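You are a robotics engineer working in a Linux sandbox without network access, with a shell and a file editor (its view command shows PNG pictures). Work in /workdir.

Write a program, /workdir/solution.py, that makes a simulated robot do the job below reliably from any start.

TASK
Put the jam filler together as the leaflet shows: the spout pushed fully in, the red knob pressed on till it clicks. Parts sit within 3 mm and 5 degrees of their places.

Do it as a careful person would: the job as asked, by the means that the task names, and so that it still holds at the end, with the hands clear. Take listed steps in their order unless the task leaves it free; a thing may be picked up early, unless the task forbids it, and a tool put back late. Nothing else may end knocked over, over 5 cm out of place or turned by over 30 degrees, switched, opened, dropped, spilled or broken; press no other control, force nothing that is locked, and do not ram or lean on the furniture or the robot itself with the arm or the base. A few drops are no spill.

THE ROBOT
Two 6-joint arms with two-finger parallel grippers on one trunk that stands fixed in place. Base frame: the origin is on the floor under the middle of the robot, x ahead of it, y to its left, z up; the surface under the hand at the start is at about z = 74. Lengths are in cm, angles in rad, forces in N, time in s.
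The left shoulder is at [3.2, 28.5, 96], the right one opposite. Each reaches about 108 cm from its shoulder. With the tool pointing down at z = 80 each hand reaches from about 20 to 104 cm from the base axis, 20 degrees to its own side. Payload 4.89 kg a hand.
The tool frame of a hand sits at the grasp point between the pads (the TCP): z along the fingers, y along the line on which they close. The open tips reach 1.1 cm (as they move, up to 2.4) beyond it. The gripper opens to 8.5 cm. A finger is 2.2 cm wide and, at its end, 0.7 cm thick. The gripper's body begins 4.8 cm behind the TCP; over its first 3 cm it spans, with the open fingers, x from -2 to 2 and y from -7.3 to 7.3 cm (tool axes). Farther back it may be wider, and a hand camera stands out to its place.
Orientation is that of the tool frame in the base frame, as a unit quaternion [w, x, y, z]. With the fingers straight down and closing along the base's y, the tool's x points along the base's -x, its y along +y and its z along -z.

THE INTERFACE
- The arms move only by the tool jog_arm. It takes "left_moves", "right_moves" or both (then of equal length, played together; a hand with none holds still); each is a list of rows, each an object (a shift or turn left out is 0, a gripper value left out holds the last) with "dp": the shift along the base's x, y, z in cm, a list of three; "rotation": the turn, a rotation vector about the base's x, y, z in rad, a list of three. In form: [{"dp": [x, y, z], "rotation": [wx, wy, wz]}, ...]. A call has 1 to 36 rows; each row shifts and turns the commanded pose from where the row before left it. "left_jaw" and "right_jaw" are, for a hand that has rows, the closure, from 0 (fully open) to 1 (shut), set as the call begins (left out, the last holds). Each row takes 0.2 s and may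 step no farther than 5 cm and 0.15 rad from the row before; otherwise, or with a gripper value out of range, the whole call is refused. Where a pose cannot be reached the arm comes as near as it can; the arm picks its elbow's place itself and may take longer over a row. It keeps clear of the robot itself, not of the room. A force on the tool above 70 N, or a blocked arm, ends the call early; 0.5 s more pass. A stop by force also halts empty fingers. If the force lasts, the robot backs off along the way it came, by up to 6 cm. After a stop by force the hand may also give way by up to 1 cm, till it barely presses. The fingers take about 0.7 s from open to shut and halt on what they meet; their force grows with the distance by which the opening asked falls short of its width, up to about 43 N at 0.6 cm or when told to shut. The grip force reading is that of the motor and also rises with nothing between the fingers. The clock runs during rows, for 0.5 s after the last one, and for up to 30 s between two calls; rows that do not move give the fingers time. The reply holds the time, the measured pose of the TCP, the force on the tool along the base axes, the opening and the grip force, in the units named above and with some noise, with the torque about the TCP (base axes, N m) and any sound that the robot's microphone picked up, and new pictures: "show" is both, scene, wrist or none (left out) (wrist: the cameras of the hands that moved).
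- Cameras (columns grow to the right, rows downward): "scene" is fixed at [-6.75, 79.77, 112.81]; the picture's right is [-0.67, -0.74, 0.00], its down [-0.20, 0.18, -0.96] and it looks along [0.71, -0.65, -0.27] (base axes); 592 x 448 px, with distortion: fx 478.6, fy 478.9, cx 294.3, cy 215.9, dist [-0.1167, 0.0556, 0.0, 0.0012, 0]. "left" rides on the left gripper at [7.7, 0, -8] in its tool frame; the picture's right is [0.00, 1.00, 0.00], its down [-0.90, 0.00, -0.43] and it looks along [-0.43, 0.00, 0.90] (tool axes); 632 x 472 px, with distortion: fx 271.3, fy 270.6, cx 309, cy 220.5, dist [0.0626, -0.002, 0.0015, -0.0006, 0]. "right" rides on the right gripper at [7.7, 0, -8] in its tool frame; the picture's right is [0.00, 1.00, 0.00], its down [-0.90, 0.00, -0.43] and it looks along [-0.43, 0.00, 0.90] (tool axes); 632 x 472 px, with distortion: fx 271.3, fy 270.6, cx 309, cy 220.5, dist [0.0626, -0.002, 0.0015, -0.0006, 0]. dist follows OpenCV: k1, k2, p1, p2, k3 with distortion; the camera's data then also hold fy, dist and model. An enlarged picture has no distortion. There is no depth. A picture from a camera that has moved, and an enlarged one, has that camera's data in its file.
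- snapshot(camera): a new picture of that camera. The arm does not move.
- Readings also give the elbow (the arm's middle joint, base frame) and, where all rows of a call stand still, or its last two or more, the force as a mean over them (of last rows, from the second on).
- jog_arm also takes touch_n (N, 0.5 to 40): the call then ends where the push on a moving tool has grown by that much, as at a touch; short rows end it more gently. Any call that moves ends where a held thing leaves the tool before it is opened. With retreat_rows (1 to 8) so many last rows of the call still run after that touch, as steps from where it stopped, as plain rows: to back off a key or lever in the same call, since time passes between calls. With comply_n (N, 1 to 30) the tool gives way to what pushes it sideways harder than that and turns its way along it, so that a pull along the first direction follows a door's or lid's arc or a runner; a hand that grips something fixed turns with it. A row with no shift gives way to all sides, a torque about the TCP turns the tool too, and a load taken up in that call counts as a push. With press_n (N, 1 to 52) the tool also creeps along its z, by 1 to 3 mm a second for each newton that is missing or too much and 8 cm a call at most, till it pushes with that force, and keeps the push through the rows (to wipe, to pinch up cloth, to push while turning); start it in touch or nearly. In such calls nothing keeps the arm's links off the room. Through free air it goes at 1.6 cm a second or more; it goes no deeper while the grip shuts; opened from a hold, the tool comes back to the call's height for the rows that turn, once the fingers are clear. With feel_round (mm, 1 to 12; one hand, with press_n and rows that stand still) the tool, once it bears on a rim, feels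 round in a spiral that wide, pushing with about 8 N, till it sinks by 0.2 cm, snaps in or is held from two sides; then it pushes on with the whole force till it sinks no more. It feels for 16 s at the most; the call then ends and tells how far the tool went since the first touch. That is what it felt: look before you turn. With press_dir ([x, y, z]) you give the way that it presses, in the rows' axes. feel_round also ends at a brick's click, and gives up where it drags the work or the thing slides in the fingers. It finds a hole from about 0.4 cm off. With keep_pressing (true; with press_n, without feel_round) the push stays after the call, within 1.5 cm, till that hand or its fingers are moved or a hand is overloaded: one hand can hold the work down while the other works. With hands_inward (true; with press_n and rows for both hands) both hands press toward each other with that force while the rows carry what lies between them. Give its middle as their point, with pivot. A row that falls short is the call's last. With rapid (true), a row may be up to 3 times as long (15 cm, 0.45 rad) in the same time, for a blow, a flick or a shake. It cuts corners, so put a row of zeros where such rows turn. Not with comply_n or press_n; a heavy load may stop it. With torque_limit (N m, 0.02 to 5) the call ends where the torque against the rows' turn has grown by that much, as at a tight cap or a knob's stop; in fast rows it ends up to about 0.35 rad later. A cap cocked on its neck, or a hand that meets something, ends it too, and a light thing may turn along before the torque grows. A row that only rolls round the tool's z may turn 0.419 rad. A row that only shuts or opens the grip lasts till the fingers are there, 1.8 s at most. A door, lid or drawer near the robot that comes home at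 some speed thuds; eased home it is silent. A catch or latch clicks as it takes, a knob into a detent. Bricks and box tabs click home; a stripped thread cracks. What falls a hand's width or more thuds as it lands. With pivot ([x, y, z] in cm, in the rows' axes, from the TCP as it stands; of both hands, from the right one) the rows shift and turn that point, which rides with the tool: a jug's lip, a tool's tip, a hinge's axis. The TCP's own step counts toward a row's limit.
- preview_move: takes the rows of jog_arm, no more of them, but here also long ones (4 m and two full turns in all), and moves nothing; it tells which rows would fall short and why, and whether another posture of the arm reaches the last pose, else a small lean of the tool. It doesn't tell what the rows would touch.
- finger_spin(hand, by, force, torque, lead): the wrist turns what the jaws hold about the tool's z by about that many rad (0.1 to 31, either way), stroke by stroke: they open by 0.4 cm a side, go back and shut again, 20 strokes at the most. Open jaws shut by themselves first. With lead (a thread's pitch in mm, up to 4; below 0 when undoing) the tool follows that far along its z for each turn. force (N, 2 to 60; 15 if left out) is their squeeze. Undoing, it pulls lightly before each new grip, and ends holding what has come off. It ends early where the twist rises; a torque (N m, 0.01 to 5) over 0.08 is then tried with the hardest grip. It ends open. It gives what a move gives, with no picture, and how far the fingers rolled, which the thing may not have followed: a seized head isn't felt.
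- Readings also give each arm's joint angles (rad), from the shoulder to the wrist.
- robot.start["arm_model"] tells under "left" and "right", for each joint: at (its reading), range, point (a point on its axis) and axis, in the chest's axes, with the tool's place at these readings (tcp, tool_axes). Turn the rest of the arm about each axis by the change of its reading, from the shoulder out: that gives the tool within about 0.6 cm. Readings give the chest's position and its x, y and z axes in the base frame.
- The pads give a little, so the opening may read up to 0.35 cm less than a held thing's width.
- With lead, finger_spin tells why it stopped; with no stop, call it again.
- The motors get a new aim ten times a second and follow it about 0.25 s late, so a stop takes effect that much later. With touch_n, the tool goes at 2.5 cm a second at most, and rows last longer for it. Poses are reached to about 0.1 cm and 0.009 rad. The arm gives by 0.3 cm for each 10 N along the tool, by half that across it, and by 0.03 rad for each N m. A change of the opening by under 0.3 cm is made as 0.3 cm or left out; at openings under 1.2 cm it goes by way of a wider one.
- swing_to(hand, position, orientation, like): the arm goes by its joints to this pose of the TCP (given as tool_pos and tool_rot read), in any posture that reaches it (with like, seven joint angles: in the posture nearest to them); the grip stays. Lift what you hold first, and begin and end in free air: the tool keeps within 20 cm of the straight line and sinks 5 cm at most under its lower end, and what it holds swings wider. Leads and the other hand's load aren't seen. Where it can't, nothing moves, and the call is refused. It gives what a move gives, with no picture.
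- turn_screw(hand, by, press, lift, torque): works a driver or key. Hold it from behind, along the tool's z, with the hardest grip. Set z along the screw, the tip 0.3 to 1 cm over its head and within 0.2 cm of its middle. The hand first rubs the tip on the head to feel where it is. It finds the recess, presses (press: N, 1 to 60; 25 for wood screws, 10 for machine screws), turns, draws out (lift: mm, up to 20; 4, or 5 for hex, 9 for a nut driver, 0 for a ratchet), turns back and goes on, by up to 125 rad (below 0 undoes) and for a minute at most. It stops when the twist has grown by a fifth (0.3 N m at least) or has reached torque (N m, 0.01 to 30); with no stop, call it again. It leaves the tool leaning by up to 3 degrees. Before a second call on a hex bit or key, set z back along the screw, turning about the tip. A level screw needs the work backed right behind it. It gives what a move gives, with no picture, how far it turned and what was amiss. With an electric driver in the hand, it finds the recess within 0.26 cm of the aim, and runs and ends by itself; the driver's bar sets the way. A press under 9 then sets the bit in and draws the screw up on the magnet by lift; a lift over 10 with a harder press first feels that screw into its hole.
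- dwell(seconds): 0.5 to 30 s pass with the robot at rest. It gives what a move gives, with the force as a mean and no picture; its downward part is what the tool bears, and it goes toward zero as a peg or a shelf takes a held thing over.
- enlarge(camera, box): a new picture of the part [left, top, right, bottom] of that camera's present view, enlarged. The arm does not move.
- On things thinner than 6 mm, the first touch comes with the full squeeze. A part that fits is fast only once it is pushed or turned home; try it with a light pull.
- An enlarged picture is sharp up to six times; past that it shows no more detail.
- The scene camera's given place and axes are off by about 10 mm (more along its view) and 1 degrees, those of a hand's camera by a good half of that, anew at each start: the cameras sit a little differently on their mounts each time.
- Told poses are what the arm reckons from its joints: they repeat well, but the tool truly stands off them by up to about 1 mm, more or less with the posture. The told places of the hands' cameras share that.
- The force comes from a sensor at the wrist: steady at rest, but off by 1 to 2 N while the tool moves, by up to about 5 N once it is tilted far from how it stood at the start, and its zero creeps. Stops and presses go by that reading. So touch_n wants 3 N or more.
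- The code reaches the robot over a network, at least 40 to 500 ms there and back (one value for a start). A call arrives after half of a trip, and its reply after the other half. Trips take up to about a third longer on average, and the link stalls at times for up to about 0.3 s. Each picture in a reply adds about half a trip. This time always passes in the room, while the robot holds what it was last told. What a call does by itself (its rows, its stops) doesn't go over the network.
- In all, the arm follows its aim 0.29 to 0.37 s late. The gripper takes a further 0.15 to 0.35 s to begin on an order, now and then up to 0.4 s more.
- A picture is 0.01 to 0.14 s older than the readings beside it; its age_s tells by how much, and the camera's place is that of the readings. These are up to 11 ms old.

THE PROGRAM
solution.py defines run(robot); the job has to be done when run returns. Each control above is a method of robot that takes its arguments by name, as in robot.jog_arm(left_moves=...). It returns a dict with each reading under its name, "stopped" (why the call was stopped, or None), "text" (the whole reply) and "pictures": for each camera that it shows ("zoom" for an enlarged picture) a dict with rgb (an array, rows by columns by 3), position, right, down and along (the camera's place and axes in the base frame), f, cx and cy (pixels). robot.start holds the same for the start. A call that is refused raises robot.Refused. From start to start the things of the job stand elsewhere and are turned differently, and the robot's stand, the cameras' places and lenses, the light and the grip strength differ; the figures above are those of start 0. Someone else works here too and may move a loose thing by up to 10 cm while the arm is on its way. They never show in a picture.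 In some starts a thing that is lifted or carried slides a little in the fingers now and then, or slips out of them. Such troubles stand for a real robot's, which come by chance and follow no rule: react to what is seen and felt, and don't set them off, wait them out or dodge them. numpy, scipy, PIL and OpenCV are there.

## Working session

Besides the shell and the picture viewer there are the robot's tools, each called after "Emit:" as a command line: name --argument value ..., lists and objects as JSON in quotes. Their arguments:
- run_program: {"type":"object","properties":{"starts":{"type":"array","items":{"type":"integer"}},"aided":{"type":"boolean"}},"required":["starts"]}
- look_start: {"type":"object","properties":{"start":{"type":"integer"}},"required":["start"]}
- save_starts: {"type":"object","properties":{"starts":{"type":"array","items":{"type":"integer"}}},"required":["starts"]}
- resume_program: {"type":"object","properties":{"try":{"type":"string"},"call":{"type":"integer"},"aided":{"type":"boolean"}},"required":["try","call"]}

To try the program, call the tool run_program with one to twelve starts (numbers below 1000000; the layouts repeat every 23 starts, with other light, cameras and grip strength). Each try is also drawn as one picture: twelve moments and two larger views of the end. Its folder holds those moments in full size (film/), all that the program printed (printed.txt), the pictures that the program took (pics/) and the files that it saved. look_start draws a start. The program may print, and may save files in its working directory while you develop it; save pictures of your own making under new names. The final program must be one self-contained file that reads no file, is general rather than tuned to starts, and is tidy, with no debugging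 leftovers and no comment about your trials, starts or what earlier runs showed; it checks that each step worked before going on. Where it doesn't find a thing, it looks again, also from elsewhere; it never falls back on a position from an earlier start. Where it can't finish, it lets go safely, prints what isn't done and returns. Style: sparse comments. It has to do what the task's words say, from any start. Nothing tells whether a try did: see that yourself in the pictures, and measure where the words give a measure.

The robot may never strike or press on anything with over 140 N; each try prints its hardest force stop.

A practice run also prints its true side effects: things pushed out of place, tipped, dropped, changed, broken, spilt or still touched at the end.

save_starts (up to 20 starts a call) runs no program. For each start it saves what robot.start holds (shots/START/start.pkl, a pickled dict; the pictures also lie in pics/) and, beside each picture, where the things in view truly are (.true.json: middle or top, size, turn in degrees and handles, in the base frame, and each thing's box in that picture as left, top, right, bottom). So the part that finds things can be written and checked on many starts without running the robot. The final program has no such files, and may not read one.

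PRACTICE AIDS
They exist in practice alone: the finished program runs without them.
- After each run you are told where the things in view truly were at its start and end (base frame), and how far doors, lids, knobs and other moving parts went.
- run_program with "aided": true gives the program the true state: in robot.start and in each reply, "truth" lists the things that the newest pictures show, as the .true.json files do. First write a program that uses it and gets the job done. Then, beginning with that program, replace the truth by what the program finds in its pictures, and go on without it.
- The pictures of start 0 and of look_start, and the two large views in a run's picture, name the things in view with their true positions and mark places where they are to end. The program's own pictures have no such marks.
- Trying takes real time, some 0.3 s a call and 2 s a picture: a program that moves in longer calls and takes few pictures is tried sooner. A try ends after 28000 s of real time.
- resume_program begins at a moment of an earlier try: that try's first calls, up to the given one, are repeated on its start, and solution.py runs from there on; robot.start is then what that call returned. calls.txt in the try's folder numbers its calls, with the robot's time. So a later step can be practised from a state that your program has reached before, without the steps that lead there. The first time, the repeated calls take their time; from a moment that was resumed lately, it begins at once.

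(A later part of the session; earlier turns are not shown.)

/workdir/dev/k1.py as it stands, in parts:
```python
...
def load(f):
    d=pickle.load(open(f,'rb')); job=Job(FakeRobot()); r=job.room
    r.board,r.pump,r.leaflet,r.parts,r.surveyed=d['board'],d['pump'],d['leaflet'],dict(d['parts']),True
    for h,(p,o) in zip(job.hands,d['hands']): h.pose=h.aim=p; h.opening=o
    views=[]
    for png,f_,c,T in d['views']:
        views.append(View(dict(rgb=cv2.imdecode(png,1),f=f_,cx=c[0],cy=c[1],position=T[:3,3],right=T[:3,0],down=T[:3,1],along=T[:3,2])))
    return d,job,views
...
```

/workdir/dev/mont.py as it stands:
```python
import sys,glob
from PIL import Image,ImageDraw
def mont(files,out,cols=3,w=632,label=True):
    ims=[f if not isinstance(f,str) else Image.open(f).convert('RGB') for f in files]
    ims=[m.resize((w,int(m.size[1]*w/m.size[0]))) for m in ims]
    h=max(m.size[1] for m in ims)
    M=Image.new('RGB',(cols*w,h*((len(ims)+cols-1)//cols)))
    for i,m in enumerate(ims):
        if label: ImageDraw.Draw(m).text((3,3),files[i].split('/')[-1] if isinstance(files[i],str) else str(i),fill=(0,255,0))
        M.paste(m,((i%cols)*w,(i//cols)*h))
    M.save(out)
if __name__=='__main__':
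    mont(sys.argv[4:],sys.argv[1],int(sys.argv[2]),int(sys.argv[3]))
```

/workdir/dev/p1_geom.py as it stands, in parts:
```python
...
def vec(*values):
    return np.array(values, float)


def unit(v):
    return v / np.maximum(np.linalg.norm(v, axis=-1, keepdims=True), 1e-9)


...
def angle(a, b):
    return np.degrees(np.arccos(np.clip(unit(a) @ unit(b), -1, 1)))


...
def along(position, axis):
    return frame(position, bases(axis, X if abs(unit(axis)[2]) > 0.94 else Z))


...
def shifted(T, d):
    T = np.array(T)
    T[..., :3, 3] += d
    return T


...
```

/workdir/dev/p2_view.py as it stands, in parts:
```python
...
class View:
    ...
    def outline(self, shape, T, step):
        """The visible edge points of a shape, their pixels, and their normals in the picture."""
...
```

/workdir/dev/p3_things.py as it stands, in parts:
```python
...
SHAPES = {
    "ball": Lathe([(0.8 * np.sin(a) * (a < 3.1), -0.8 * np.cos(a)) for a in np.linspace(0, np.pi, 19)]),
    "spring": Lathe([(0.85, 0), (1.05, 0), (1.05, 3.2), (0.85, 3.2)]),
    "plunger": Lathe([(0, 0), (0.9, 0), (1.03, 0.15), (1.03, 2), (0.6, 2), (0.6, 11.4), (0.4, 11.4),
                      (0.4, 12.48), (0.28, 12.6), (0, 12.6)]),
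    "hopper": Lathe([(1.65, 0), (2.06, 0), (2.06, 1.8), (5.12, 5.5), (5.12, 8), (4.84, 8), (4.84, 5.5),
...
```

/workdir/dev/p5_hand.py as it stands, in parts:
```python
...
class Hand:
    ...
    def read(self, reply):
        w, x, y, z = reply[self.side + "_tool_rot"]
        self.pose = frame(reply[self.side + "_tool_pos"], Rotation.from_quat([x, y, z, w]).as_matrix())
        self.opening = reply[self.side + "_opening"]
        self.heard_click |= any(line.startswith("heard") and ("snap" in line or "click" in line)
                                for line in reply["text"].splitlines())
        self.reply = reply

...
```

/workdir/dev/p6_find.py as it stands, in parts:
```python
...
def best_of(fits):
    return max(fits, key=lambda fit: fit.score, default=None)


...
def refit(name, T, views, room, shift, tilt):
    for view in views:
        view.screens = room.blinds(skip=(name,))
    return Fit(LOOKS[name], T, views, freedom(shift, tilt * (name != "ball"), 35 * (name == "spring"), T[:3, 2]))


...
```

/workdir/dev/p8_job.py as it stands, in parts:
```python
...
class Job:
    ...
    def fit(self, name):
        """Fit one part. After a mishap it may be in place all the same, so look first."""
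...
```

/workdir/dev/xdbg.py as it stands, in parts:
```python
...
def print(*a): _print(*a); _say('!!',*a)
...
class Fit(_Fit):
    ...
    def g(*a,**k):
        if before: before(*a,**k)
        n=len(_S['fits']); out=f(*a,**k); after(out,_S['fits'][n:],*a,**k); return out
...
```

Emit:
run_program --starts '[153,160,171,177,173,162,165,166]' --aided true

```text
start 153: the program ran to its end; ended at 757 s after 300 calls; force stops 0; side effects: none; picture: runs/026_start153/film.png
truly, at the start (base frame, cm): valve ball middle [69.0, -3.0, 77.0], turned -90.0 degrees; return spring middle [83.2, 13.4, 75.2], turned -10.0 degrees; plunger middle [84.0, -4.0, 81.5], turned -90.0 degrees; jam hopper middle [83.6, -49.6, 77.7], turned 23.0 degrees; hopper cover middle [65.3, -37.4, 76.6], turned 74.0 degrees; filling spout middle [67.5, -14.9, 77.2], turned 172.0 degrees; palm knob middle [62.0, -23.0, 75.5], turned 135.0 degrees; filler pump middle [79.5, -16.0, 79.5], turned -90.0 degrees; filler board middle [76.5, -16.0, 75.7], turned -90.0 degrees; leaflet middle [82.0, 35.5, 87.3], turned -90.0 degrees
truly, at the end (base frame, cm): valve ball middle [81.0, -16.0, 78.8], turned -103.0 degrees; return spring middle [81.0, -16.0, 80.4], turned 150.0 degrees; plunger middle [81.1, -16.0, 88.3], turned -100.0 degrees; jam hopper middle [81.0, -16.1, 86.2], turned -124.0 degrees; hopper cover middle [81.0, -16.0, 90.9], turned 92.0 degrees; filling spout middle [73.9, -16.0, 79.7], turned 70.0 degrees; palm knob middle [81.1, -16.0, 95.0], turned 145.0 degrees
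the spring slipped out of the fingers
the spring is not where it was
the spring slipped out of the fingers

start 160: the program ran to its end; ended at 716 s after 261 calls; force stops 0; side effects: none; picture: runs/026_start160/film.png
truly, at the start (base frame, cm): valve ball middle [74.0, 7.0, 77.0], turned -90.0 degrees; return spring middle [79.2, 12.8, 76.8], turned -7.0 degrees; plunger middle [89.0, 6.0, 81.5], turned -90.0 degrees; jam hopper middle [98.4, -24.0, 78.4], turned 19.0 degrees; hopper cover middle [71.9, -28.3, 76.6], turned -19.0 degrees; filling spout middle [72.5, -4.9, 77.2], turned 171.0 degrees; palm knob middle [82.7, 17.4, 76.7], turned 8.0 degrees; leaflet middle [86.0, 44.5, 87.3], turned -94.0 degrees
truly, at the end (base frame, cm): valve ball middle [86.0, -6.0, 78.8], turned -97.0 degrees; return spring middle [86.0, -6.0, 80.4], turned -33.0 degrees; plunger middle [86.0, -6.0, 88.3], turned -90.0 degrees; jam hopper middle [86.0, -6.0, 86.2], turned 23.0 degrees; hopper cover middle [86.1, -6.0, 90.9], turned -128.0 degrees; filling spout middle [78.9, -6.0, 79.7], turned 72.0 degrees; palm knob middle [86.0, -6.0, 95.0], turned -82.0 degrees
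the fingers missed the spring

start 171: the program ran to its end; ended at 539 s after 226 calls; force stops 0; side effects: none; picture: runs/026_start171/film.png
truly, at the start (base frame, cm): valve ball middle [64.0, 7.0, 77.0], turned -90.0 degrees; return spring middle [63.4, -14.8, 76.8], turned -53.0 degrees; plunger middle [79.0, 6.0, 81.5], turned -90.0 degrees; jam hopper middle [77.2, -20.4, 79.2], turned 179.0 degrees; hopper cover middle [63.3, -32.9, 76.4], turned -78.0 degrees; filling spout middle [62.5, -4.9, 77.2], turned 174.0 degrees; palm knob middle [85.7, 7.0, 75.5], turned -45.0 degrees; filler pump middle [74.5, -6.0, 79.5], turned -90.0 degrees; filler board middle [71.5, -6.0, 75.7], turned -90.0 degrees; leaflet middle [68.1, 45.4, 87.3], turned -91.0 degrees
truly, at the end (base frame, cm): valve ball middle [75.9, -6.1, 78.8], turned -97.0 degrees; return spring middle [76.0, -6.1, 80.4], turned -41.0 degrees; plunger middle [76.0, -6.0, 88.3], turned -100.0 degrees; jam hopper middle [76.0, -6.0, 86.2], turned -170.0 degrees; hopper cover middle [76.1, -6.0, 90.9], turned -48.0 degrees; filling spout middle [68.9, -6.0, 79.7], turned 68.0 degrees; palm knob middle [76.0, -6.0, 95.0], turned -115.0 degrees; leaflet middle [68.1, 45.4, 87.3], turned -91.0 degrees

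start 177: the program ran to its end; ended at 559 s after 245 calls; force stops 0; side effects: none; picture: runs/026_start177/film.png
truly, at the start (base frame, cm): valve ball middle [64.0, 2.0, 77.0], turned -90.0 degrees; return spring middle [70.4, 9.8, 76.8], turned 46.0 degrees; plunger middle [79.0, 1.0, 81.5], turned -90.0 degrees; jam hopper middle [80.4, -27.7, 79.2], turned -169.0 degrees; hopper cover middle [61.9, -39.0, 76.2], turned 28.0 degrees; filling spout middle [62.5, -9.9, 77.2], turned 174.0 degrees; palm knob middle [89.1, 3.2, 75.7], turned 20.0 degrees; leaflet middle [76.4, 39.4, 87.3], turned -91.0 degrees; filler board middle [71.5, -11.0, 75.7], turned -90.0 degrees; filler pump middle [74.5, -11.0, 79.5], turned -90.0 degrees
truly, at the end (base frame, cm): valve ball middle [76.0, -11.0, 78.8], turned -66.0 degrees; return spring middle [76.0, -11.0, 80.4], turned 26.0 degrees; plunger middle [76.1, -11.0, 88.3], turned -100.0 degrees; jam hopper middle [76.0, -11.0, 86.2], turned -166.0 degrees; hopper cover middle [76.1, -11.0, 90.9], turned 57.0 degrees; filling spout middle [68.9, -11.0, 79.7], turned 3.0 degrees; palm knob middle [76.1, -11.0, 95.0], turned -35.0 degrees; leaflet middle [76.4, 39.4, 87.3], turned -91.0 degrees

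start 173: the program ran to its end; ended at 733 s after 280 calls; force stops 0; side effects: none; picture: runs/026_start173/film.png
truly, at the start (base frame, cm): valve ball middle [69.0, -3.0, 77.0], turned -90.0 degrees; return spring middle [84.8, 9.8, 76.8], turned 114.0 degrees; plunger middle [84.0, -4.0, 81.5], turned -90.0 degrees; jam hopper middle [95.4, -33.8, 77.7], turned 102.0 degrees; hopper cover middle [66.5, -40.4, 76.4], turned 10.0 degrees; filling spout middle [67.5, -14.9, 77.2], turned 177.0 degrees; palm knob middle [79.9, 14.5, 75.7], turned -109.0 degrees; leaflet middle [78.8, 36.8, 87.3], turned -86.0 degrees; filler pump middle [79.5, -16.0, 79.5], turned -90.0 degrees; filler board middle [76.5, -16.0, 75.7], turned -90.0 degrees
truly, at the end (base frame, cm): valve ball middle [81.0, -16.1, 78.8], turned -47.0 degrees; return spring middle [81.1, -16.1, 80.4], turned 88.0 degrees; plunger middle [81.0, -16.0, 88.3], turned -102.0 degrees; jam hopper middle [81.1, -16.0, 86.2], turned -22.0 degrees; hopper cover middle [81.1, -16.0, 90.9], turned 30.0 degrees; filling spout middle [73.9, -16.0, 79.7], turned 71.0 degrees; palm knob middle [81.0, -16.0, 95.0], turned 55.0 degrees
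no clear way for the hopper
the knob is not where it was

start 162: the program ran to its end; ended at 960 s after 368 calls; force stops 0; side effects: none; picture: runs/026_start162/film.png
truly, at the start (base frame, cm): valve ball middle [74.0, 7.0, 77.0], turned -90.0 degrees; return spring middle [79.7, 10.2, 76.8], turned -28.0 degrees; plunger middle [89.0, 6.0, 81.5], turned -90.0 degrees; jam hopper middle [90.7, -25.8, 79.2], turned -117.0 degrees; hopper cover middle [74.5, -30.8, 76.6], turned -148.0 degrees; filling spout middle [72.5, -4.9, 77.2], turned 169.0 degrees; palm knob middle [87.5, 14.5, 76.7], turned 18.0 degrees; filler pump middle [84.5, -6.0, 79.5], turned -90.0 degrees; filler board middle [81.5, -6.0, 75.7], turned -90.0 degrees
truly, at the end (base frame, cm): valve ball middle [86.0, -6.0, 78.8], turned -99.0 degrees; return spring middle [86.0, -5.9, 80.4], turned -29.0 degrees; plunger middle [86.0, -6.0, 88.3], turned -93.0 degrees; jam hopper middle [86.0, -6.0, 86.2], turned -103.0 degrees; hopper cover middle [86.0, -6.0, 90.9], turned 96.0 degrees; filling spout middle [78.9, -6.0, 79.7], turned -33.0 degrees; palm knob middle [86.0, -6.0, 95.0], turned -3.0 degrees
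the plunger does not go in
the hopper slipped out of the fingers
the cover slipped out of the fingers
the cover slipped out of the fingers

start 165: the program ran to its end; ended at 562 s after 227 calls; force stops 0; side effects: none; picture: runs/026_start165/film.png
truly, at the start (base frame, cm): valve ball middle [74.0, 7.0, 77.0], turned -90.0 degrees; return spring middle [80.6, 6.2, 76.8], turned -161.0 degrees; plunger middle [89.0, 6.0, 81.5], turned -90.0 degrees; jam hopper middle [91.3, -22.6, 79.2], turned 26.0 degrees; hopper cover middle [74.7, -24.5, 76.6], turned -90.0 degrees; filling spout middle [72.5, -4.9, 77.2], turned 169.0 degrees; palm knob middle [92.6, 14.0, 76.7], turned 18.0 degrees; leaflet middle [80.5, 46.1, 87.3], turned -89.0 degrees
truly, at the end (base frame, cm): valve ball middle [86.0, -6.0, 78.8], turned -100.0 degrees; plunger middle [86.0, -6.0, 88.3], turned -90.0 degrees; jam hopper middle [86.0, -6.0, 86.2], turned 20.0 degrees; hopper cover middle [86.0, -6.0, 90.9], turned 160.0 degrees; filling spout middle [78.9, -6.0, 79.7], turned 68.0 degrees; palm knob middle [86.0, -6.0, 95.0], turned -53.0 degrees

start 166: the program ran to its end; ended at 520 s after 224 calls; force stops 0; side effects: none; picture: runs/026_start166/film.png
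truly, at the start (base frame, cm): valve ball middle [69.0, 2.0, 77.0], turned -90.0 degrees; return spring middle [67.5, 6.4, 76.8], turned -151.0 degrees; plunger middle [84.0, 1.0, 81.5], turned -90.0 degrees; jam hopper middle [85.3, -32.8, 79.2], turned 77.0 degrees; hopper cover middle [67.1, -29.4, 76.6], turned 46.0 degrees; filling spout middle [67.5, -9.9, 77.2], turned 169.0 degrees; palm knob middle [73.3, 5.5, 76.7], turned -72.0 degrees; leaflet middle [78.0, 41.6, 87.3], turned -92.0 degrees; filler pump middle [79.5, -11.0, 79.5], turned -90.0 degrees; filler board middle [76.5, -11.0, 75.7], turned -90.0 degrees
truly, at the end (base frame, cm): valve ball middle [81.0, -11.0, 78.8], turned 121.0 degrees; return spring middle [81.0, -11.0, 80.4], turned -175.0 degrees; plunger middle [81.0, -11.0, 88.3], turned -30.0 degrees; jam hopper middle [81.1, -11.0, 86.2], turned 89.0 degrees; hopper cover middle [81.0, -11.0, 90.9], turned 55.0 degrees; filling spout middle [73.9, -11.0, 79.7], turned -32.0 degrees; palm knob middle [81.0, -11.0, 95.0], turned -83.0 degrees
```

```bash
cd /workdir; python3 -W ignore dev/lg.py runs/026_start153 runs/026_start160 runs/026_start173 runs/026_start162
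```

```text
== 026_start153
[38 57s] stock ball,plunger,spout,cover,knob,hopper,spring
[71 164s] inspect spring True [0.14,0.31] skew -0.11 [2.3,29.6,-0.1] [0.07,0.99,0.09] err[0.08,0.14,-0.07] tilt 85/83 alt 0.07
[71 164s] plan spring:right w2.1 th70 sp2 p1.8 z[0.2,0.4,-0.9]
[79 195s]    jog right F [-1.4,-0.4,0.1] open 0.0 row 12 (right hand): the held thing left the tool ['heard: thud']
[80 198s]   last fit [0.27]
[80 198s] !! the spring slipped out of the fingers
[82 200s] seated spring False err[-1.52,-24.95,4.22] tilt 0/89
[87 213s] inspect spring False [0.02,0.05] skew -0.03 [0.0,20.4,1.6] [-0.3,-0.95,0.03] err[-1.48,-4.6,0.65] tilt 88/89 alt 0.0
[98 239s] stock plunger,spout,cover,knob,hopper,spring
[103 266s] plan spring:left w2.1 th-60 sp2 p1.3 z[0.1,0.5,-0.9]
[106 294s]   last fit [0.09]
[106 294s] !! the spring is not where it was
[108 299s] seated spring False err[-1.52,-24.95,4.22] tilt 0/89
[112 309s] plan spring:left w2.1 th-55 sp2 p1.2 z[0.1,0.5,-0.8]
[119 346s] picked 0.2 moved [0.02,-0.16,0.0] open 2.01 42.1
[120 349s]    jog left F [0.6,0.1,-0.2] open 0.0 row 10 (left hand): the held thing left the tool []
[121 352s]   last fit [0.2]
[121 352s] !! the spring slipped out of the fingers
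[123 357s] seated spring False err[-2.72,-16.25,4.22] tilt 0/90
[127 365s] inspect spring False [0.06,0.04] skew 0.01 [0.8,16.2,0.8] [0.43,0.9,0.08] err[-1.9,-0.07,-0.16] tilt 86/90 alt 0.04
[138 393s] stock plunger,spout,cover,knob,hopper,spring
[144 424s] plan spring:right w2.1 th-75 sp2 p1.5 z[0.1,-0.3,-1.0]
[194 546s] plan hopper:right w4.12 th80 sp2 p1.1 z[-0.0,-0.3,-0.9]
[254 670s] aligned knob [0.62,0.73] dhold [-0.05,-0.04,-0.75] 3.3 err[0.02,-0.08,0.04] tilt 3/1 far
[297 753s]    miss right [0.26,0.02,0.08] [-0.002,-0.002,0.003] 9 {'pace': 4.2}
[300 757s] end
== 026_start160
[38 72s] stock ball,plunger,spout,cover,knob,hopper,spring
[80 224s]   last fit [0.36]
[80 224s] !! the fingers missed the spring
[82 227s] seated spring False err[7.66,-23.84,3.58] tilt 0/0
[87 243s] inspect spring False [0.01,0.06] skew -0.02 [-6.6,19.1,1.8] [-0.03,0.04,1.0] err[1.06,-4.73,0.22] tilt 3/0 alt 0.0
[98 270s] stock plunger,spout,cover,knob,hopper,spring
[112 335s] picked 0.18 moved [-0.01,0.01,-0.01] open 2.05 31.9
[154 444s] plan hopper:right w0.4 th-50 sp2 p0.7 z[0.2,0.1,-1.0]
[223 619s]    miss left [0.0,0.03,-0.37] [-0.005,0.0,0.0] 5 {'pace': 4.2}
[261 716s] end
== 026_start173
[38 61s] stock ball,plunger,spout,cover,knob,hopper,spring
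[79 201s] picked 0.19 moved [-0.2,-0.01,0.01] open 1.99 29.9
[121 311s] plan hopper:right w4.12 th80 sp2 p1.5 z[0.3,0.4,-0.9]
[132 343s] aligned hopper [0.67,0.84] dhold [0.25,0.02,-0.52] 39.0 err[0.03,-0.04,0.01] tilt 39/39 far
[132 343s]   last fit [0.15,0.05]
[132 343s] !! no clear way for the hopper
[137 366s] set down
[140 370s] seated hopper False [0.09,0.07] [-0.03,-0.11,-0.2] 1.8 err[10.95,13.76,7.0] tilt 2/61
[144 377s] plan hopper:left w0.4 th40 sp2 p0.6 z[0.3,-0.2,-0.9]
[198 520s] inspect knob True [0.5,0.34] skew -0.11 [-1.1,30.5,0.5] [0.05,-0.01,1.0] err[-0.02,-0.04,-0.01] tilt 3/137 alt 0.36
[198 520s] plan knob:left w3.6 th-30 sp2 p0.4 z[0.0,0.5,-0.9]
[202 536s]   last fit [0.16]
[202 536s] !! the knob is not where it was
[205 542s] seated knob False [0.18,0.0] [-0.54,0.52,0.12] 1.2 err[0.55,-30.01,19.37] tilt 1/137
[210 556s] plan knob:right w3.6 th150 sp2 p2.5 z[0.2,0.3,-0.9]
[222 606s] set down
[226 612s] plan knob:right w3.6 th-30 sp2 p0.4 z[0.7,-0.5,-0.5]
[280 733s] end
== 026_start162
[38 60s] stock ball,plunger,spout,cover,knob,hopper,spring
[56 130s] aligned ball [0.53] dhold [-0.14,-0.03,-0.03] 0.0 err[0.15,0.11,-0.33] tilt 0/1 far
[59 135s] aligned ball [0.4] dhold [0.03,0.02,-0.0] 0.0 err[0.19,0.07,-0.27] tilt 0/1 close
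[107 253s] aligned plunger [0.55] dhold [0.2,-0.01,0.03] 1.1 err[0.01,0.02,1.15] tilt 1/0 far
[111 262s] aligned plunger [0.59,0.58] dhold [0.04,0.03,0.27] 0.4 err[0.05,0.03,0.95] tilt 0/0 close
[114 286s]    jog right F [3.0,0.6,5.9] open 1.21  ['the right tool went since the first touch: [-0.2,-0.11,-0.06]']
[114 286s] pushed False release 0 at [-0.14,-0.02,0.96] F [3.0,0.6,5.9]
[115 288s]    miss right [-0.12,0.03,-0.37] [-0.001,0.006,-0.0] 1 {'pace': 0.5,'still': 2}
[117 288s] aligned plunger [0.6,0.55] dhold [-0.12,-0.03,0.04] 0.7 err[0.03,0.01,0.88] tilt 0/0 close
[120 312s]    jog right F [2.1,2.4,7.5] open 1.21  ['the right tool went since the first touch: [-0.2,-0.13,-0.06]']
[120 312s] pushed False release 0 at [-0.09,-0.11,0.89] F [2.1,2.4,7.5]
[121 314s]    miss right [-0.1,0.02,-0.36] [-0.008,0.011,0.0] 1 {'pace': 0.5,'still': 2}
[123 314s] aligned plunger [0.56,0.57] dhold [-0.12,0.0,0.23] 1.2 err[0.04,-0.0,0.59] tilt 0/1 close
[126 338s]    jog right F [2.1,1.1,7.4] open 1.21  ['the right tool went since the first touch: [-0.18,-0.12,-0.06]']
[126 338s] pushed False release 0 at [-0.07,-0.07,0.65] F [2.1,1.1,7.4]
[127 340s]    miss right [-0.06,-0.0,-0.41] [-0.004,0.012,0.005] 1 {'pace': 0.5,'still': 2}
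[127 340s]   last fit [0.56,0.57]
[127 340s] !! the plunger does not go in
[133 359s] set down
[137 367s] seated plunger False [0.06,0.06] [-0.25,0.25,0.26] 1.1 err[-3.32,-11.75,7.01] tilt 1/0
[180 478s]    jog right F [1.9,1.3,2.0] open 0.0 row 7 (right hand): the held thing left the tool []
[181 481s]   last fit [0.49]
[181 481s] !! the hopper slipped out of the fingers
[185 489s] seated hopper False [0.08,0.06] [0.22,-0.51,0.04] 3.2 err[-4.34,19.39,6.98] tilt 3/0
[190 501s] inspect hopper False [0.02,0.2] skew -0.05 [-0.1,-13.9,3.8] [0.0,0.82,0.57] err[-4.68,6.05,-0.24] tilt 55/0 alt 0.09
[202 528s] stock spout,cover,knob,hopper
[242 627s]    jog right F [-0.3,-0.1,1.1] open 0.0 row 5 (right hand): the held thing left the tool []
[243 630s]   last fit [0.81]
[243 630s] !! the cover slipped out of the fingers
[247 639s] seated cover False [0.24,0.23] [0.02,-0.29,-0.49] 3.7 err[11.55,23.91,13.75] tilt 4/0
[260 668s]    jog right F [-0.1,0.2,0.2] open 0.0 row 8 (right hand): the held thing left the tool []
[261 672s]   last fit [0.83]
[261 672s] !! the cover slipped out of the fingers
[265 680s] seated cover False [0.53,0.0] [0.45,0.42,-1.12] 0.7 err[10.48,21.62,13.12] tilt 1/0
[324 836s]    miss left [0.01,0.04,-0.31] [0.001,0.002,-0.001] 9 {'pace': 4.2}
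[368 960s] end
```

```bash
cd /workdir; python3 -W ignore dev/lg.py runs/026_start171 runs/026_start177 runs/026_start165 runs/026_start166
```

```text
== 026_start171
[38 64s] stock ball,plunger,spout,cover,knob,hopper,spring
[76 180s] picked 0.19 moved [-0.02,0.0,-0.02] open 2.05 30.3
[79 184s] aligned spring [0.16,0.36] dhold [0.04,-0.04,-0.12] 1.0 err[-0.02,-0.12,-0.06] tilt 1/2 far
[170 413s] plan knob:right w3.6 th-10 sp2 p0.9 z[0.0,0.2,-1.0]
[189 462s]    miss right [0.04,-0.06,-0.3] [-0.005,0.003,-0.001] 4 {'pace': 4.2}
[226 539s] end
== 026_start177
[38 54s] stock ball,plunger,spout,cover,knob,hopper,spring
[175 395s] plan knob:right w3.6 th150 sp2 p2.5 z[0.1,0.2,-1.0]
[188 450s] set down
[192 456s] plan knob:right w3.6 th40 sp2 p0.6 z[0.7,-0.3,-0.6]
[234 536s] aligned spout [0.35,0.73] dhold [-0.07,-0.0,0.09] 0.2 err[0.02,0.01,0.03] tilt 90/90 far
[245 559s] end
== 026_start165
[38 68s] stock ball,plunger,spout,cover,knob,hopper,spring
[130 322s] aligned hopper [0.65,0.65] dhold [-0.37,-0.24,0.02] 1.8 err[-0.06,0.04,0.01] tilt 2/2 far
[170 420s] plan knob:left w3.6 th-30 sp2 p0.4 z[0.3,0.4,-0.9]
[227 562s] end
== 026_start166
[38 64s] stock ball,plunger,spout,cover,knob,hopper,spring
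[78 187s] picked 0.22 moved [-0.08,-0.15,-0.0] open 2.04 33.6
[114 276s]    miss right [-0.06,0.02,-0.29] [-0.002,0.006,-0.005] 9 {'pace': 4.2}
[213 493s] aligned spout [0.35,0.6] dhold [-0.01,0.01,0.0] 0.5 err[-0.03,-0.05,-0.03] tilt 90/90 far
[224 519s] end
```

```bash
cd /workdir/runs/026_start162; ls | grep -E "o1[01][0-9]|o12"; python3 ../../dev/mont.py /tmp/m.png 1 1264 o107_align_plunger.jpg o111_align_plunger.jpg o123_align_plunger.jpg; grep -n -A3 -B8 "^\[107" dbg.txt
```

```text
o104_pick_plunger.jpg
o107_align_plunger.jpg
o111_align_plunger.jpg
o117_align_plunger.jpg
o123_align_plunger.jpg
o127_trouble.jpg
25-[85 198s]   ready off [0.03, -0.08, -0.02]
26-[86 202s] pushed True release 3.8 at [0.07, -0.0, 3.78] F [-0.1, 0.7, 1.0]
27-[90 208s]   watch [(0.68, 289, [0.04, 0.04, 0.01])] 
28-[90 208s] seated spring True err[0.03, 0.0, -0.06] tilt 0/0
29-[95 231s]    miss left [0.05, 0.17, 0.25] [0.0, -0.001, -0.0] 23 {'pace': 4.2}
30-[96 231s] inspect plunger True [0.68, 0.68] skew 0.07 [2.9, 12.0, 6.3] [-0.0, -0.0, 1.0] err[-0.07, -0.04, -0.03] tilt 0/0 alt 0.0
31-[96 231s] plan plunger:right w1.2 th-20 sp2 p0.3 z[0.3, 0.1, -0.9]
32-[104 250s] picked 0.64 moved [0.13, 0.04, -0.01] open 1.21 30.1
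33:[107 253s]   watch [(0.64, 331, [0.05, -0.0, 0.03]), (0.8, 60, [0.03, 0.04, -0.0])] 
34:[107 253s] aligned plunger [0.55] dhold [0.2, -0.01, 0.03] 1.1 err[0.01, 0.02, 1.15] tilt 1/0 far
35-[111 262s]   watch [(0.66, 314, [0.05, -0.02, 0.03]), (0.65, 349, [-0.08, -0.06, 0.05])] other
36-[111 262s] aligned plunger [0.59, 0.58] dhold [0.04, 0.03, 0.27] 0.4 err[0.05, 0.03, 0.95] tilt 0/0 close
37-[112 264s]   ready off [0.03, 0.04, 0.01]
```

View /tmp/m.png

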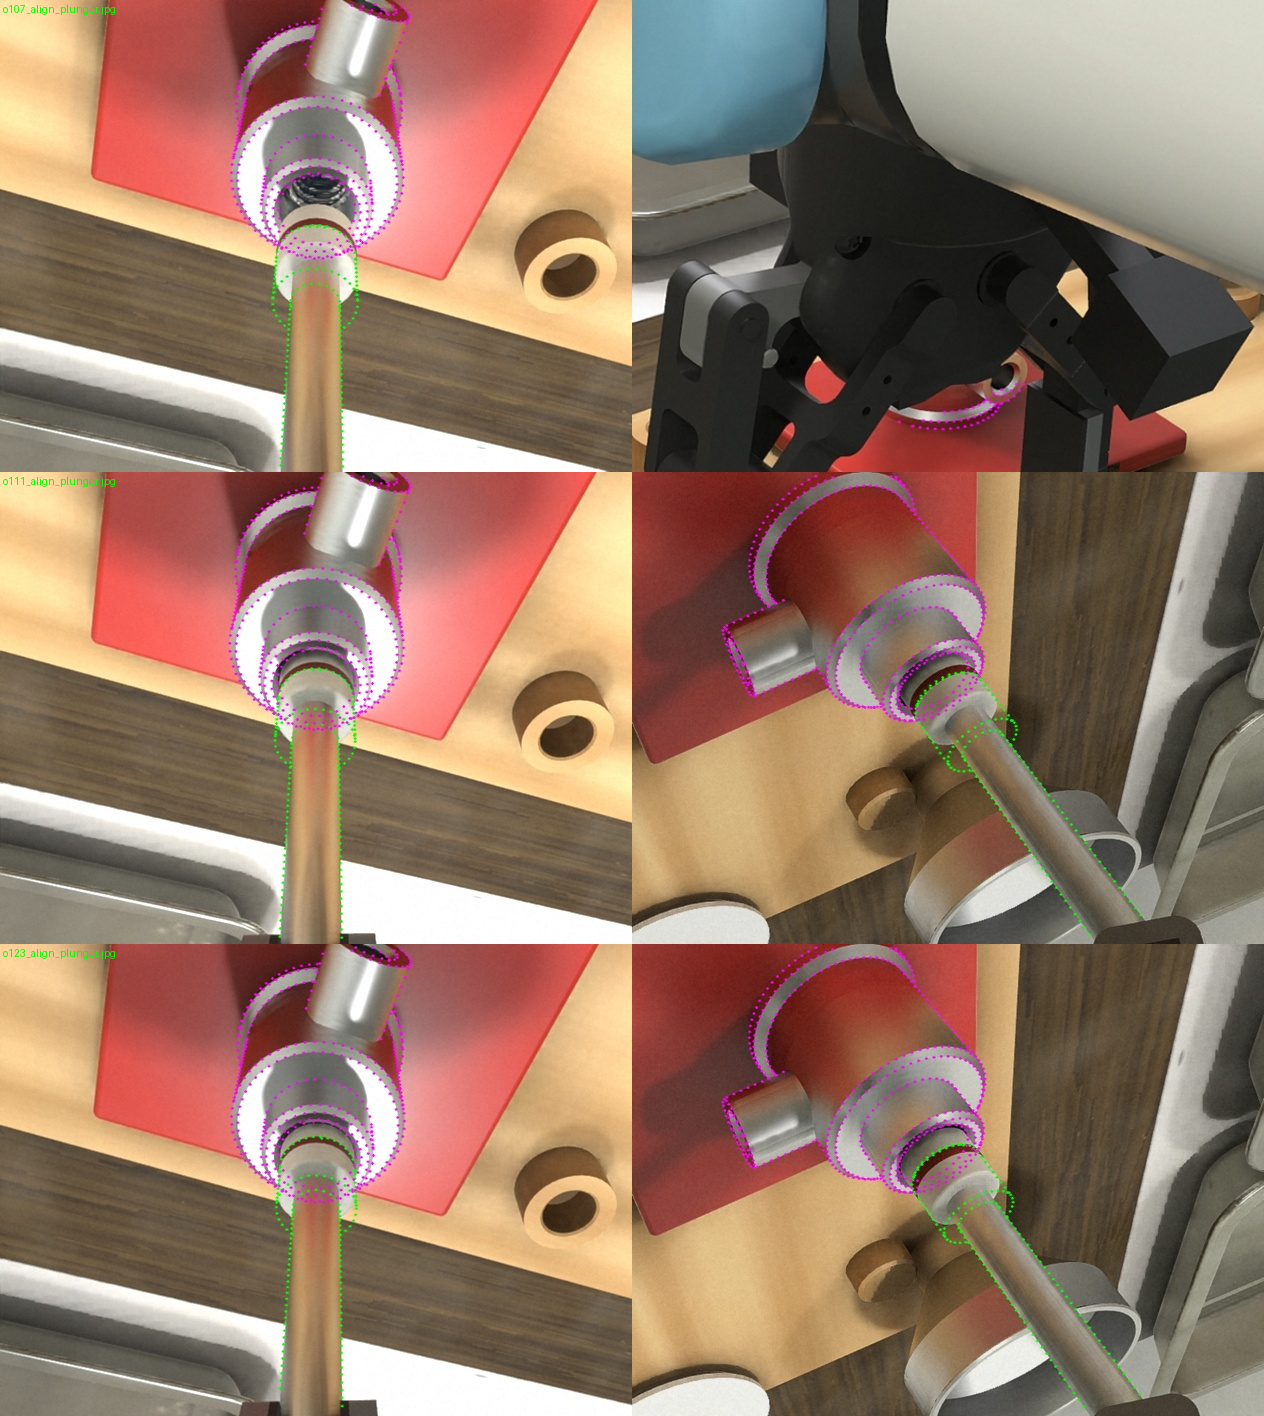

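```bash
cd /workdir/runs/026_start173; ls | grep -E "[od](19|20|21|13)"; python3 ../../dev/mont.py /tmp/m.png 1 1264 o198_inspect_knob.jpg o210_inspect_knob.jpg o132_align_hopper.jpg; grep -n -B6 -A3 "^\[198" dbg.txt | cut -c1-250; grep "stock" dbg.txt
```

```text
d198_inspect_knob.pkl
d210_inspect_knob.pkl
o132_align_hopper.jpg
o132_trouble.jpg
o192_seated_cover.jpg
o198_inspect_knob.jpg
o202_trouble.jpg
o205_seated_knob.jpg
o210_inspect_knob.jpg
o217_pick_knob.jpg
78-[185 482s]   ready off [0.05, -0.05, -0.05]
79-[187 492s]    jog right F [-0.1, -0.1, 0.9] open 2.57 stopped in row 22 (right hand): touch []
80-[187 492s] pushed True release 0 at [0.01, 0.01, -0.0] F [-0.1, -0.1, 0.9]
81-[192 499s]   watch [(0.63, 67, [0.01, 0.04, 0.02]), (0.74, 115, [0.01, 0.01, -0.0])] 
82-[192 499s] seated cover True [0.76, 0.9] [-0.01, 0.03, -0.0] 0.2 err[-0.03, -0.0, -0.0] tilt 0/0
83-[197 520s]    miss right [-0.1, -0.01, 0.1] [0.001, -0.001, -0.001] 31 {'pace': 4.2}
84:[198 520s] inspect knob True [0.5, 0.34] skew -0.11 [-1.1, 30.5, 0.5] [0.05, -0.01, 1.0] err[-0.02, -0.04, -0.01] tilt 3/137 alt 0.36
85:[198 520s] plan knob:left w3.6 th-30 sp2 p0.4 z[0.0, 0.5, -0.9]
86-[202 536s]   last fit [0.16]
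87-[202 536s] !! the knob is not where it was
88-[205 542s]   watch [(0.68, 115, [0.05, -0.01, 0.02]), (0.81, 123, [0.01, 0.01, -0.0])] 
[38 61s] stock {'ball': ([-12.0, 13.0, 1.9], 0), 'plunger': ([2.9, 12.0, 6.3], 0), 'spout': ([-13.6, 1.1, 2.0], 90), 'cover': ([-14.6, -24.4, 1.2], 10), 'knob': ([-1.1, 30.5, 0.3], 8), 'hopper': ([14.4, -17.8, 2.5], 60), 'spring': ([3.8, 25.8, 1.7], 2)}
```

View /tmp/m.png

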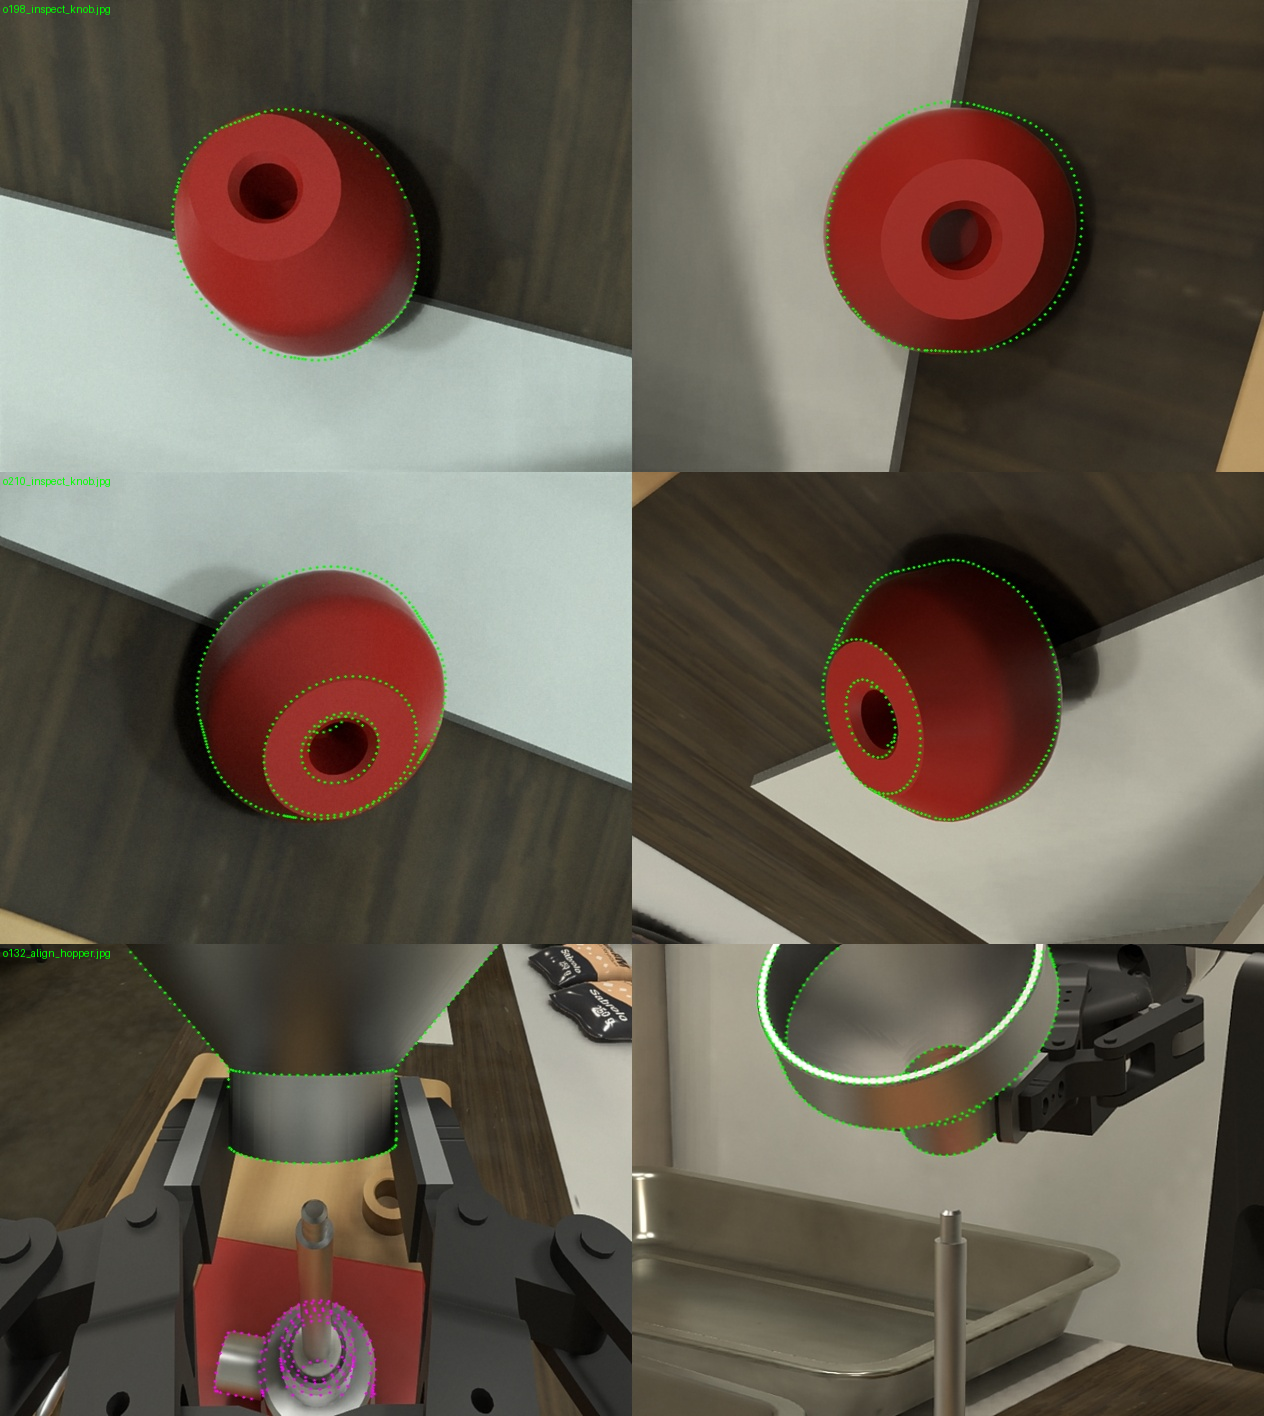

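```bash
cd /workdir; cat dev/k1.py; ls runs/*/d*inspect_knob.pkl | wc -l
```

```text
exec(open('/workdir/dev/off.py').read())
class FakeRobot:
    def __init__(s,i=0): s.start=pickle.load(open(f'/workdir/shots/{i}/start.pkl','rb')); s.Refused=KeyError
def load(f):
    d=pickle.load(open(f,'rb')); job=Job(FakeRobot()); r=job.room
    r.board,r.pump,r.leaflet,r.parts,r.surveyed=d['board'],d['pump'],d['leaflet'],dict(d['parts']),True
    for h,(p,o) in zip(job.hands,d['hands']): h.pose=h.aim=p; h.opening=o
    views=[]
    for png,f_,c,T in d['views']:
        views.append(View(dict(rgb=cv2.imdecode(png,1),f=f_,cx=c[0],cy=c[1],position=T[:3,3],right=T[:3,0],down=T[:3,1],along=T[:3,2])))
    return d,job,views
if __name__=='__main__':
    d,job,views=load(sys.argv[1]); r=job.room; r.parts['knob']=d['fit']
    hand,g,T=choose('knob',job.hands,r,seat_goal('knob',r))
    print(hand.side,T.round(2)); q=hand.arm.joints(T[None])[0]; print(q.round(2))
    L=hand.arm.place(q)[1][0]
    for p,rad in zip(L,Arm.RADII): print(p.round(1),rad,{n:round(float(SHAPES[n].distance(apply(inverse(P),p))-rad),1) for n,P in r.parts.items() if n in('plunger','cover','hopper')})
29
```

```bash
cd /workdir; cat > /tmp/k2.py <<'EOF'
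exec(open('/workdir/dev/k1.py').read().split("if __name__")[0])
import glob,time
for f in sorted(glob.glob('runs/*/d*inspect_knob.pkl')):
    d,job,views=load(f); room=job.room; name='knob'; t=d['truth'].get('palm knob')
    old=refit(name,d['fit'],views,room,0.12,4)
    t0=time.time()
    centre=old.centre
    axes=[unit(vec(*a)) for a in itertools.product((-1,0,1),repeat=3) if any(a)]
    fits=[refit(name,along(centre-a*SHAPES[name].centre[2],a),views,room,0.15,16) for a in axes]
    for count in (3,1):
        fits.sort(key=lambda fit:-fit.score)
        fits+=[refit(name,fit.T,views,room,0.12,4) for fit in fits[:count]]
    b=best_of(fits)
    print(f[5:22],'old',round(old.score,2),round(angle(old.T[:3,2],Z)),'new',round(b.score,2),round(angle(b.T[:3,2],Z)),'truth',t and t['tilt'],'hits',sum(angle(g.T[:3,2],b.T[:3,2])<8 for g in fits[:26]),'alt',round(max(g.score for g in fits if angle(g.T[:3,2],b.T[:3,2])>30),2),f'{time.time()-t0:.0f}s')
EOF
python3 -W ignore /tmp/k2.py
```

```text
022_start141/d171 old 0.69 1 new 0.69 1 truth 0 hits 2 alt 0.51 2s
022_start148/d173 old 0.6 2 new 0.61 2 truth 0 hits 2 alt 0.44 2s
022_start148/d190 old 0.62 2 new 0.63 2 truth 0 hits 2 alt 0.49 2s
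022_start148/d209 old 0.64 3 new 0.64 3 truth 0 hits 2 alt 0.46 2s
022_start148/d228 old 0.6 2 new 0.6 2 truth 0 hits 2 alt 0.45 2s
022_start148/d258 old 0.6 2 new 0.6 2 truth 0 hits 2 alt 0.44 3s
022_start150/d222 old 0.35 14 new 0.42 38 truth 137 hits 2 alt 0.32 2s
022_start150/d255 old 0.42 137 new 0.51 137 truth 137 hits 4 alt 0.35 2s
022_start150/d278 old 0.69 60 new 0.69 60 truth 62 hits 4 alt 0.39 2s
022_start154/d199 old 0.65 138 new 0.65 138 truth 138 hits 2 alt 0.54 2s
022_start154/d216 old 0.64 91 new 0.64 91 truth 90 hits 2 alt 0.27 2s
025_start140/d195 old 0.61 4 new 0.62 4 truth 0 hits 2 alt 0.5 2s
025_start144/d171 old 0.6 3 new 0.61 3 truth 0 hits 2 alt 0.46 2s
025_start146/d170 old 0.61 3 new 0.61 2 truth 0 hits 2 alt 0.47 3s
025_start152/d200 old 0.63 3 new 0.63 3 truth 0 hits 2 alt 0.51 2s
025_start155/d176 old 0.46 137 new 0.48 137 truth 137 hits 2 alt 0.48 2s
025_start155/d192 old 0.65 90 new 0.63 90 truth 90 hits 3 alt 0.23 2s
025_start158/d173 old 0.54 3 new 0.54 3 truth 0 hits 2 alt 0.43 3s
026_start153/d244 old 0.69 1 new 0.69 1 truth 0 hits 2 alt 0.48 2s
026_start160/d205 old 0.61 4 new 0.62 4 truth 0 hits 2 alt 0.52 3s
026_start162/d301 old 0.61 3 new 0.61 3 truth 0 hits 2 alt 0.48 2s
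026_start165/d170 old 0.67 1 new 0.66 1 truth 0 hits 2 alt 0.5 3s
026_start166/d170 old 0.6 3 new 0.6 3 truth 0 hits 2 alt 0.52 3s
026_start171/d170 old 0.65 2 new 0.65 2 truth 0 hits 2 alt 0.44 4s
026_start173/d198 old 0.42 3 new 0.45 41 truth 137 hits 2 alt 0.42 4s
026_start173/d210 old 0.67 137 new 0.67 137 truth 137 hits 2 alt 0.55 4s
026_start173/d226 old 0.7 90 new 0.7 90 truth 90 hits 2 alt 0.27 2s
026_start177/d175 old 0.69 138 new 0.69 138 truth 138 hits 2 alt 0.59 3s
026_start177/d192 old 0.64 90 new 0.63 90 truth 90 hits 2 alt 0.25 3s
```

```bash
cd /workdir; cat > /tmp/k2.py <<'EOF'
exec(open('/workdir/dev/k1.py').read().split("if __name__")[0])
import glob,time
for f in sorted(glob.glob('runs/*/d*inspect_knob.pkl')):
    d,job,views=load(f); room=job.room; name='knob'; t=d['truth'].get('palm knob')
    old=refit(name,d['fit'],views,room,0.12,4)
    centre=old.centre
    axes=[unit(vec(*a)) for a in itertools.product((-1,0,1),repeat=3) if any(a)]
    fits=[refit(name,along(centre-a*SHAPES[name].centre[2],a),views,room,0.15,16) for a in axes]
    ev=lambda g:(g.score-.2)*g.count
    for count in (4,1):
        fits.sort(key=lambda fit:-ev(fit))
        fits+=[refit(name,fit.T,views,room,0.12,4) for fit in fits[:count]]
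    good=[g for g in fits if abs(angle(g.T[:3,2],Z)-t['tilt'])<10]; bad=[g for g in fits if abs(angle(g.T[:3,2],Z)-t['tilt'])>25]
    s=lambda gs:[(round(float(g.score),2),g.count,round(ev(g)),round(angle(g.T[:3,2],Z))) for g in sorted(gs,key=lambda g:-ev(g))[:1]]
    print(f[5:22],t['tilt'],s(good),s(bad))
EOF
python3 -W ignore /tmp/k2.py
```

```text
022_start141/d171 0 [(0.69, 148, 73, 1)] [(0.51, 146, 45, 43)]
022_start148/d173 0 [(0.61, 139, 57, 2)] [(0.44, 138, 32, 43)]
022_start148/d190 0 [(0.63, 149, 64, 2)] [(0.48, 143, 40, 42)]
022_start148/d209 0 [(0.64, 145, 64, 3)] [(0.46, 145, 37, 43)]
022_start148/d228 0 [(0.6, 147, 59, 2)] [(0.44, 141, 34, 43)]
022_start148/d258 0 [(0.6, 146, 58, 2)] [(0.43, 146, 33, 44)]
022_start150/d222 137 [(0.36, 272, 44, 137)] [(0.4, 146, 30, 40)]
022_start150/d255 137 [(0.51, 238, 74, 137)] [(0.36, 155, 25, 34)]
022_start150/d278 62 [(0.69, 161, 79, 60)] [(0.4, 146, 30, 8)]
022_start154/d199 138 [(0.65, 244, 111, 138)] [(0.55, 148, 52, 40)]
022_start154/d216 90 [(0.63, 158, 69, 91)] [(0.24, 148, 5, 5)]
025_start140/d195 0 [(0.62, 138, 58, 3)] [(0.47, 139, 38, 44)]
025_start144/d171 0 [(0.61, 148, 60, 3)] [(0.46, 143, 38, 43)]
025_start146/d170 0 [(0.61, 149, 61, 2)] [(0.46, 165, 42, 67)]
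025_start152/d200 0 [(0.63, 146, 62, 3)] [(0.53, 140, 46, 40)]
025_start155/d176 137 [(0.48, 227, 63, 137)] [(0.47, 122, 33, 43)]
025_start155/d192 90 [(0.63, 158, 68, 90)] [(0.24, 145, 6, 33)]
025_start158/d173 0 [(0.54, 148, 51, 3)] [(0.46, 140, 36, 37)]
026_start153/d244 0 [(0.69, 146, 72, 1)] [(0.48, 147, 41, 41)]
026_start160/d205 0 [(0.63, 145, 62, 4)] [(0.52, 140, 45, 40)]
026_start162/d301 0 [(0.6, 146, 59, 3)] [(0.44, 167, 40, 66)]
026_start165/d170 0 [(0.67, 148, 70, 1)] [(0.51, 142, 44, 40)]
026_start166/d170 0 [(0.6, 146, 58, 3)] [(0.51, 142, 45, 43)]
026_start171/d170 0 [(0.65, 147, 66, 2)] [(0.45, 146, 36, 42)]
026_start173/d198 137 [(0.37, 261, 43, 137)] [(0.45, 134, 34, 41)]
026_start173/d210 137 [(0.67, 260, 123, 137)] [(0.55, 150, 52, 41)]
026_start173/d226 90 [(0.71, 151, 76, 90)] [(0.28, 158, 12, 45)]
026_start177/d175 138 [(0.69, 242, 118, 138)] [(0.59, 144, 57, 42)]
026_start177/d192 90 [(0.63, 155, 67, 90)] [(0.25, 160, 8, 47)]
```

```bash
cd /workdir; cat > /tmp/k3.py <<'EOF'
exec(open('/workdir/dev/k1.py').read().split("if __name__")[0])
import glob,time
rows=[]
for f in ('runs/026_start173/d198_inspect_knob.pkl','runs/022_start150/d222_inspect_knob.pkl','runs/025_start155/d176_inspect_knob.pkl'):
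    d,job,views=load(f); room=job.room; name='knob'; t=d['truth'].get('palm knob')
    old=refit(name,d['fit'],views,room,0.12,4)
    centre=old.centre
    axes=[unit(vec(*a)) for a in itertools.product((-1,0,1),repeat=3) if any(a)]
    fits=[refit(name,along(centre-a*SHAPES[name].centre[2],a),views,room,0.15,16) for a in axes]
    ev=lambda g:(g.score-.2)*g.count
    for count in (4,1):
        fits.sort(key=lambda fit:-ev(fit))
        fits+=[refit(name,fit.T,views,room,0.12,4) for fit in fits[:count]]
    b=max(fits,key=ev); print(b.scores,b.moved[-1],b.centre-t['centre'],[v.grain for v in views])
    ims=[]
    for v,sk in zip(views,b.skews):
        im=v.rgb.copy()
        for a in v.outline(b.shape,shifted(b.T,b.moved[-1]*sk),0.15)[1]: cv2.circle(im,(int(a[0]*16),int(a[1]*16)),10,(0,255,0),-1,cv2.LINE_AA,4)
        ims.append(cv2.resize(im[70:400,100:540],(660,495)))
    rows.append(np.hstack(ims))
cv2.imwrite('/tmp/m.png',np.vstack(rows)[...,::-1])
EOF
python3 -W ignore /tmp/k3.py
```

```text
[np.float64(0.04012452265693711), np.float64(0.652912786287488)] -1.4085188828039858 [-0.0873061   0.07865034 -0.08818451] [1.0, 1.0]
[np.float64(0.6635673355910773), np.float64(0.02415227978801727)] -0.895131703799935 [-0.18316042 -0.11212173 -0.02359551] [np.float32(1.0427811), 1.0]
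[np.float64(0.5894786336776976), np.float64(0.4148954017104841)] 0.122005952261646 [ 0.10102291  0.06640003 -0.2242585 ] [np.float32(1.1760553), np.float32(1.2083474)]
```

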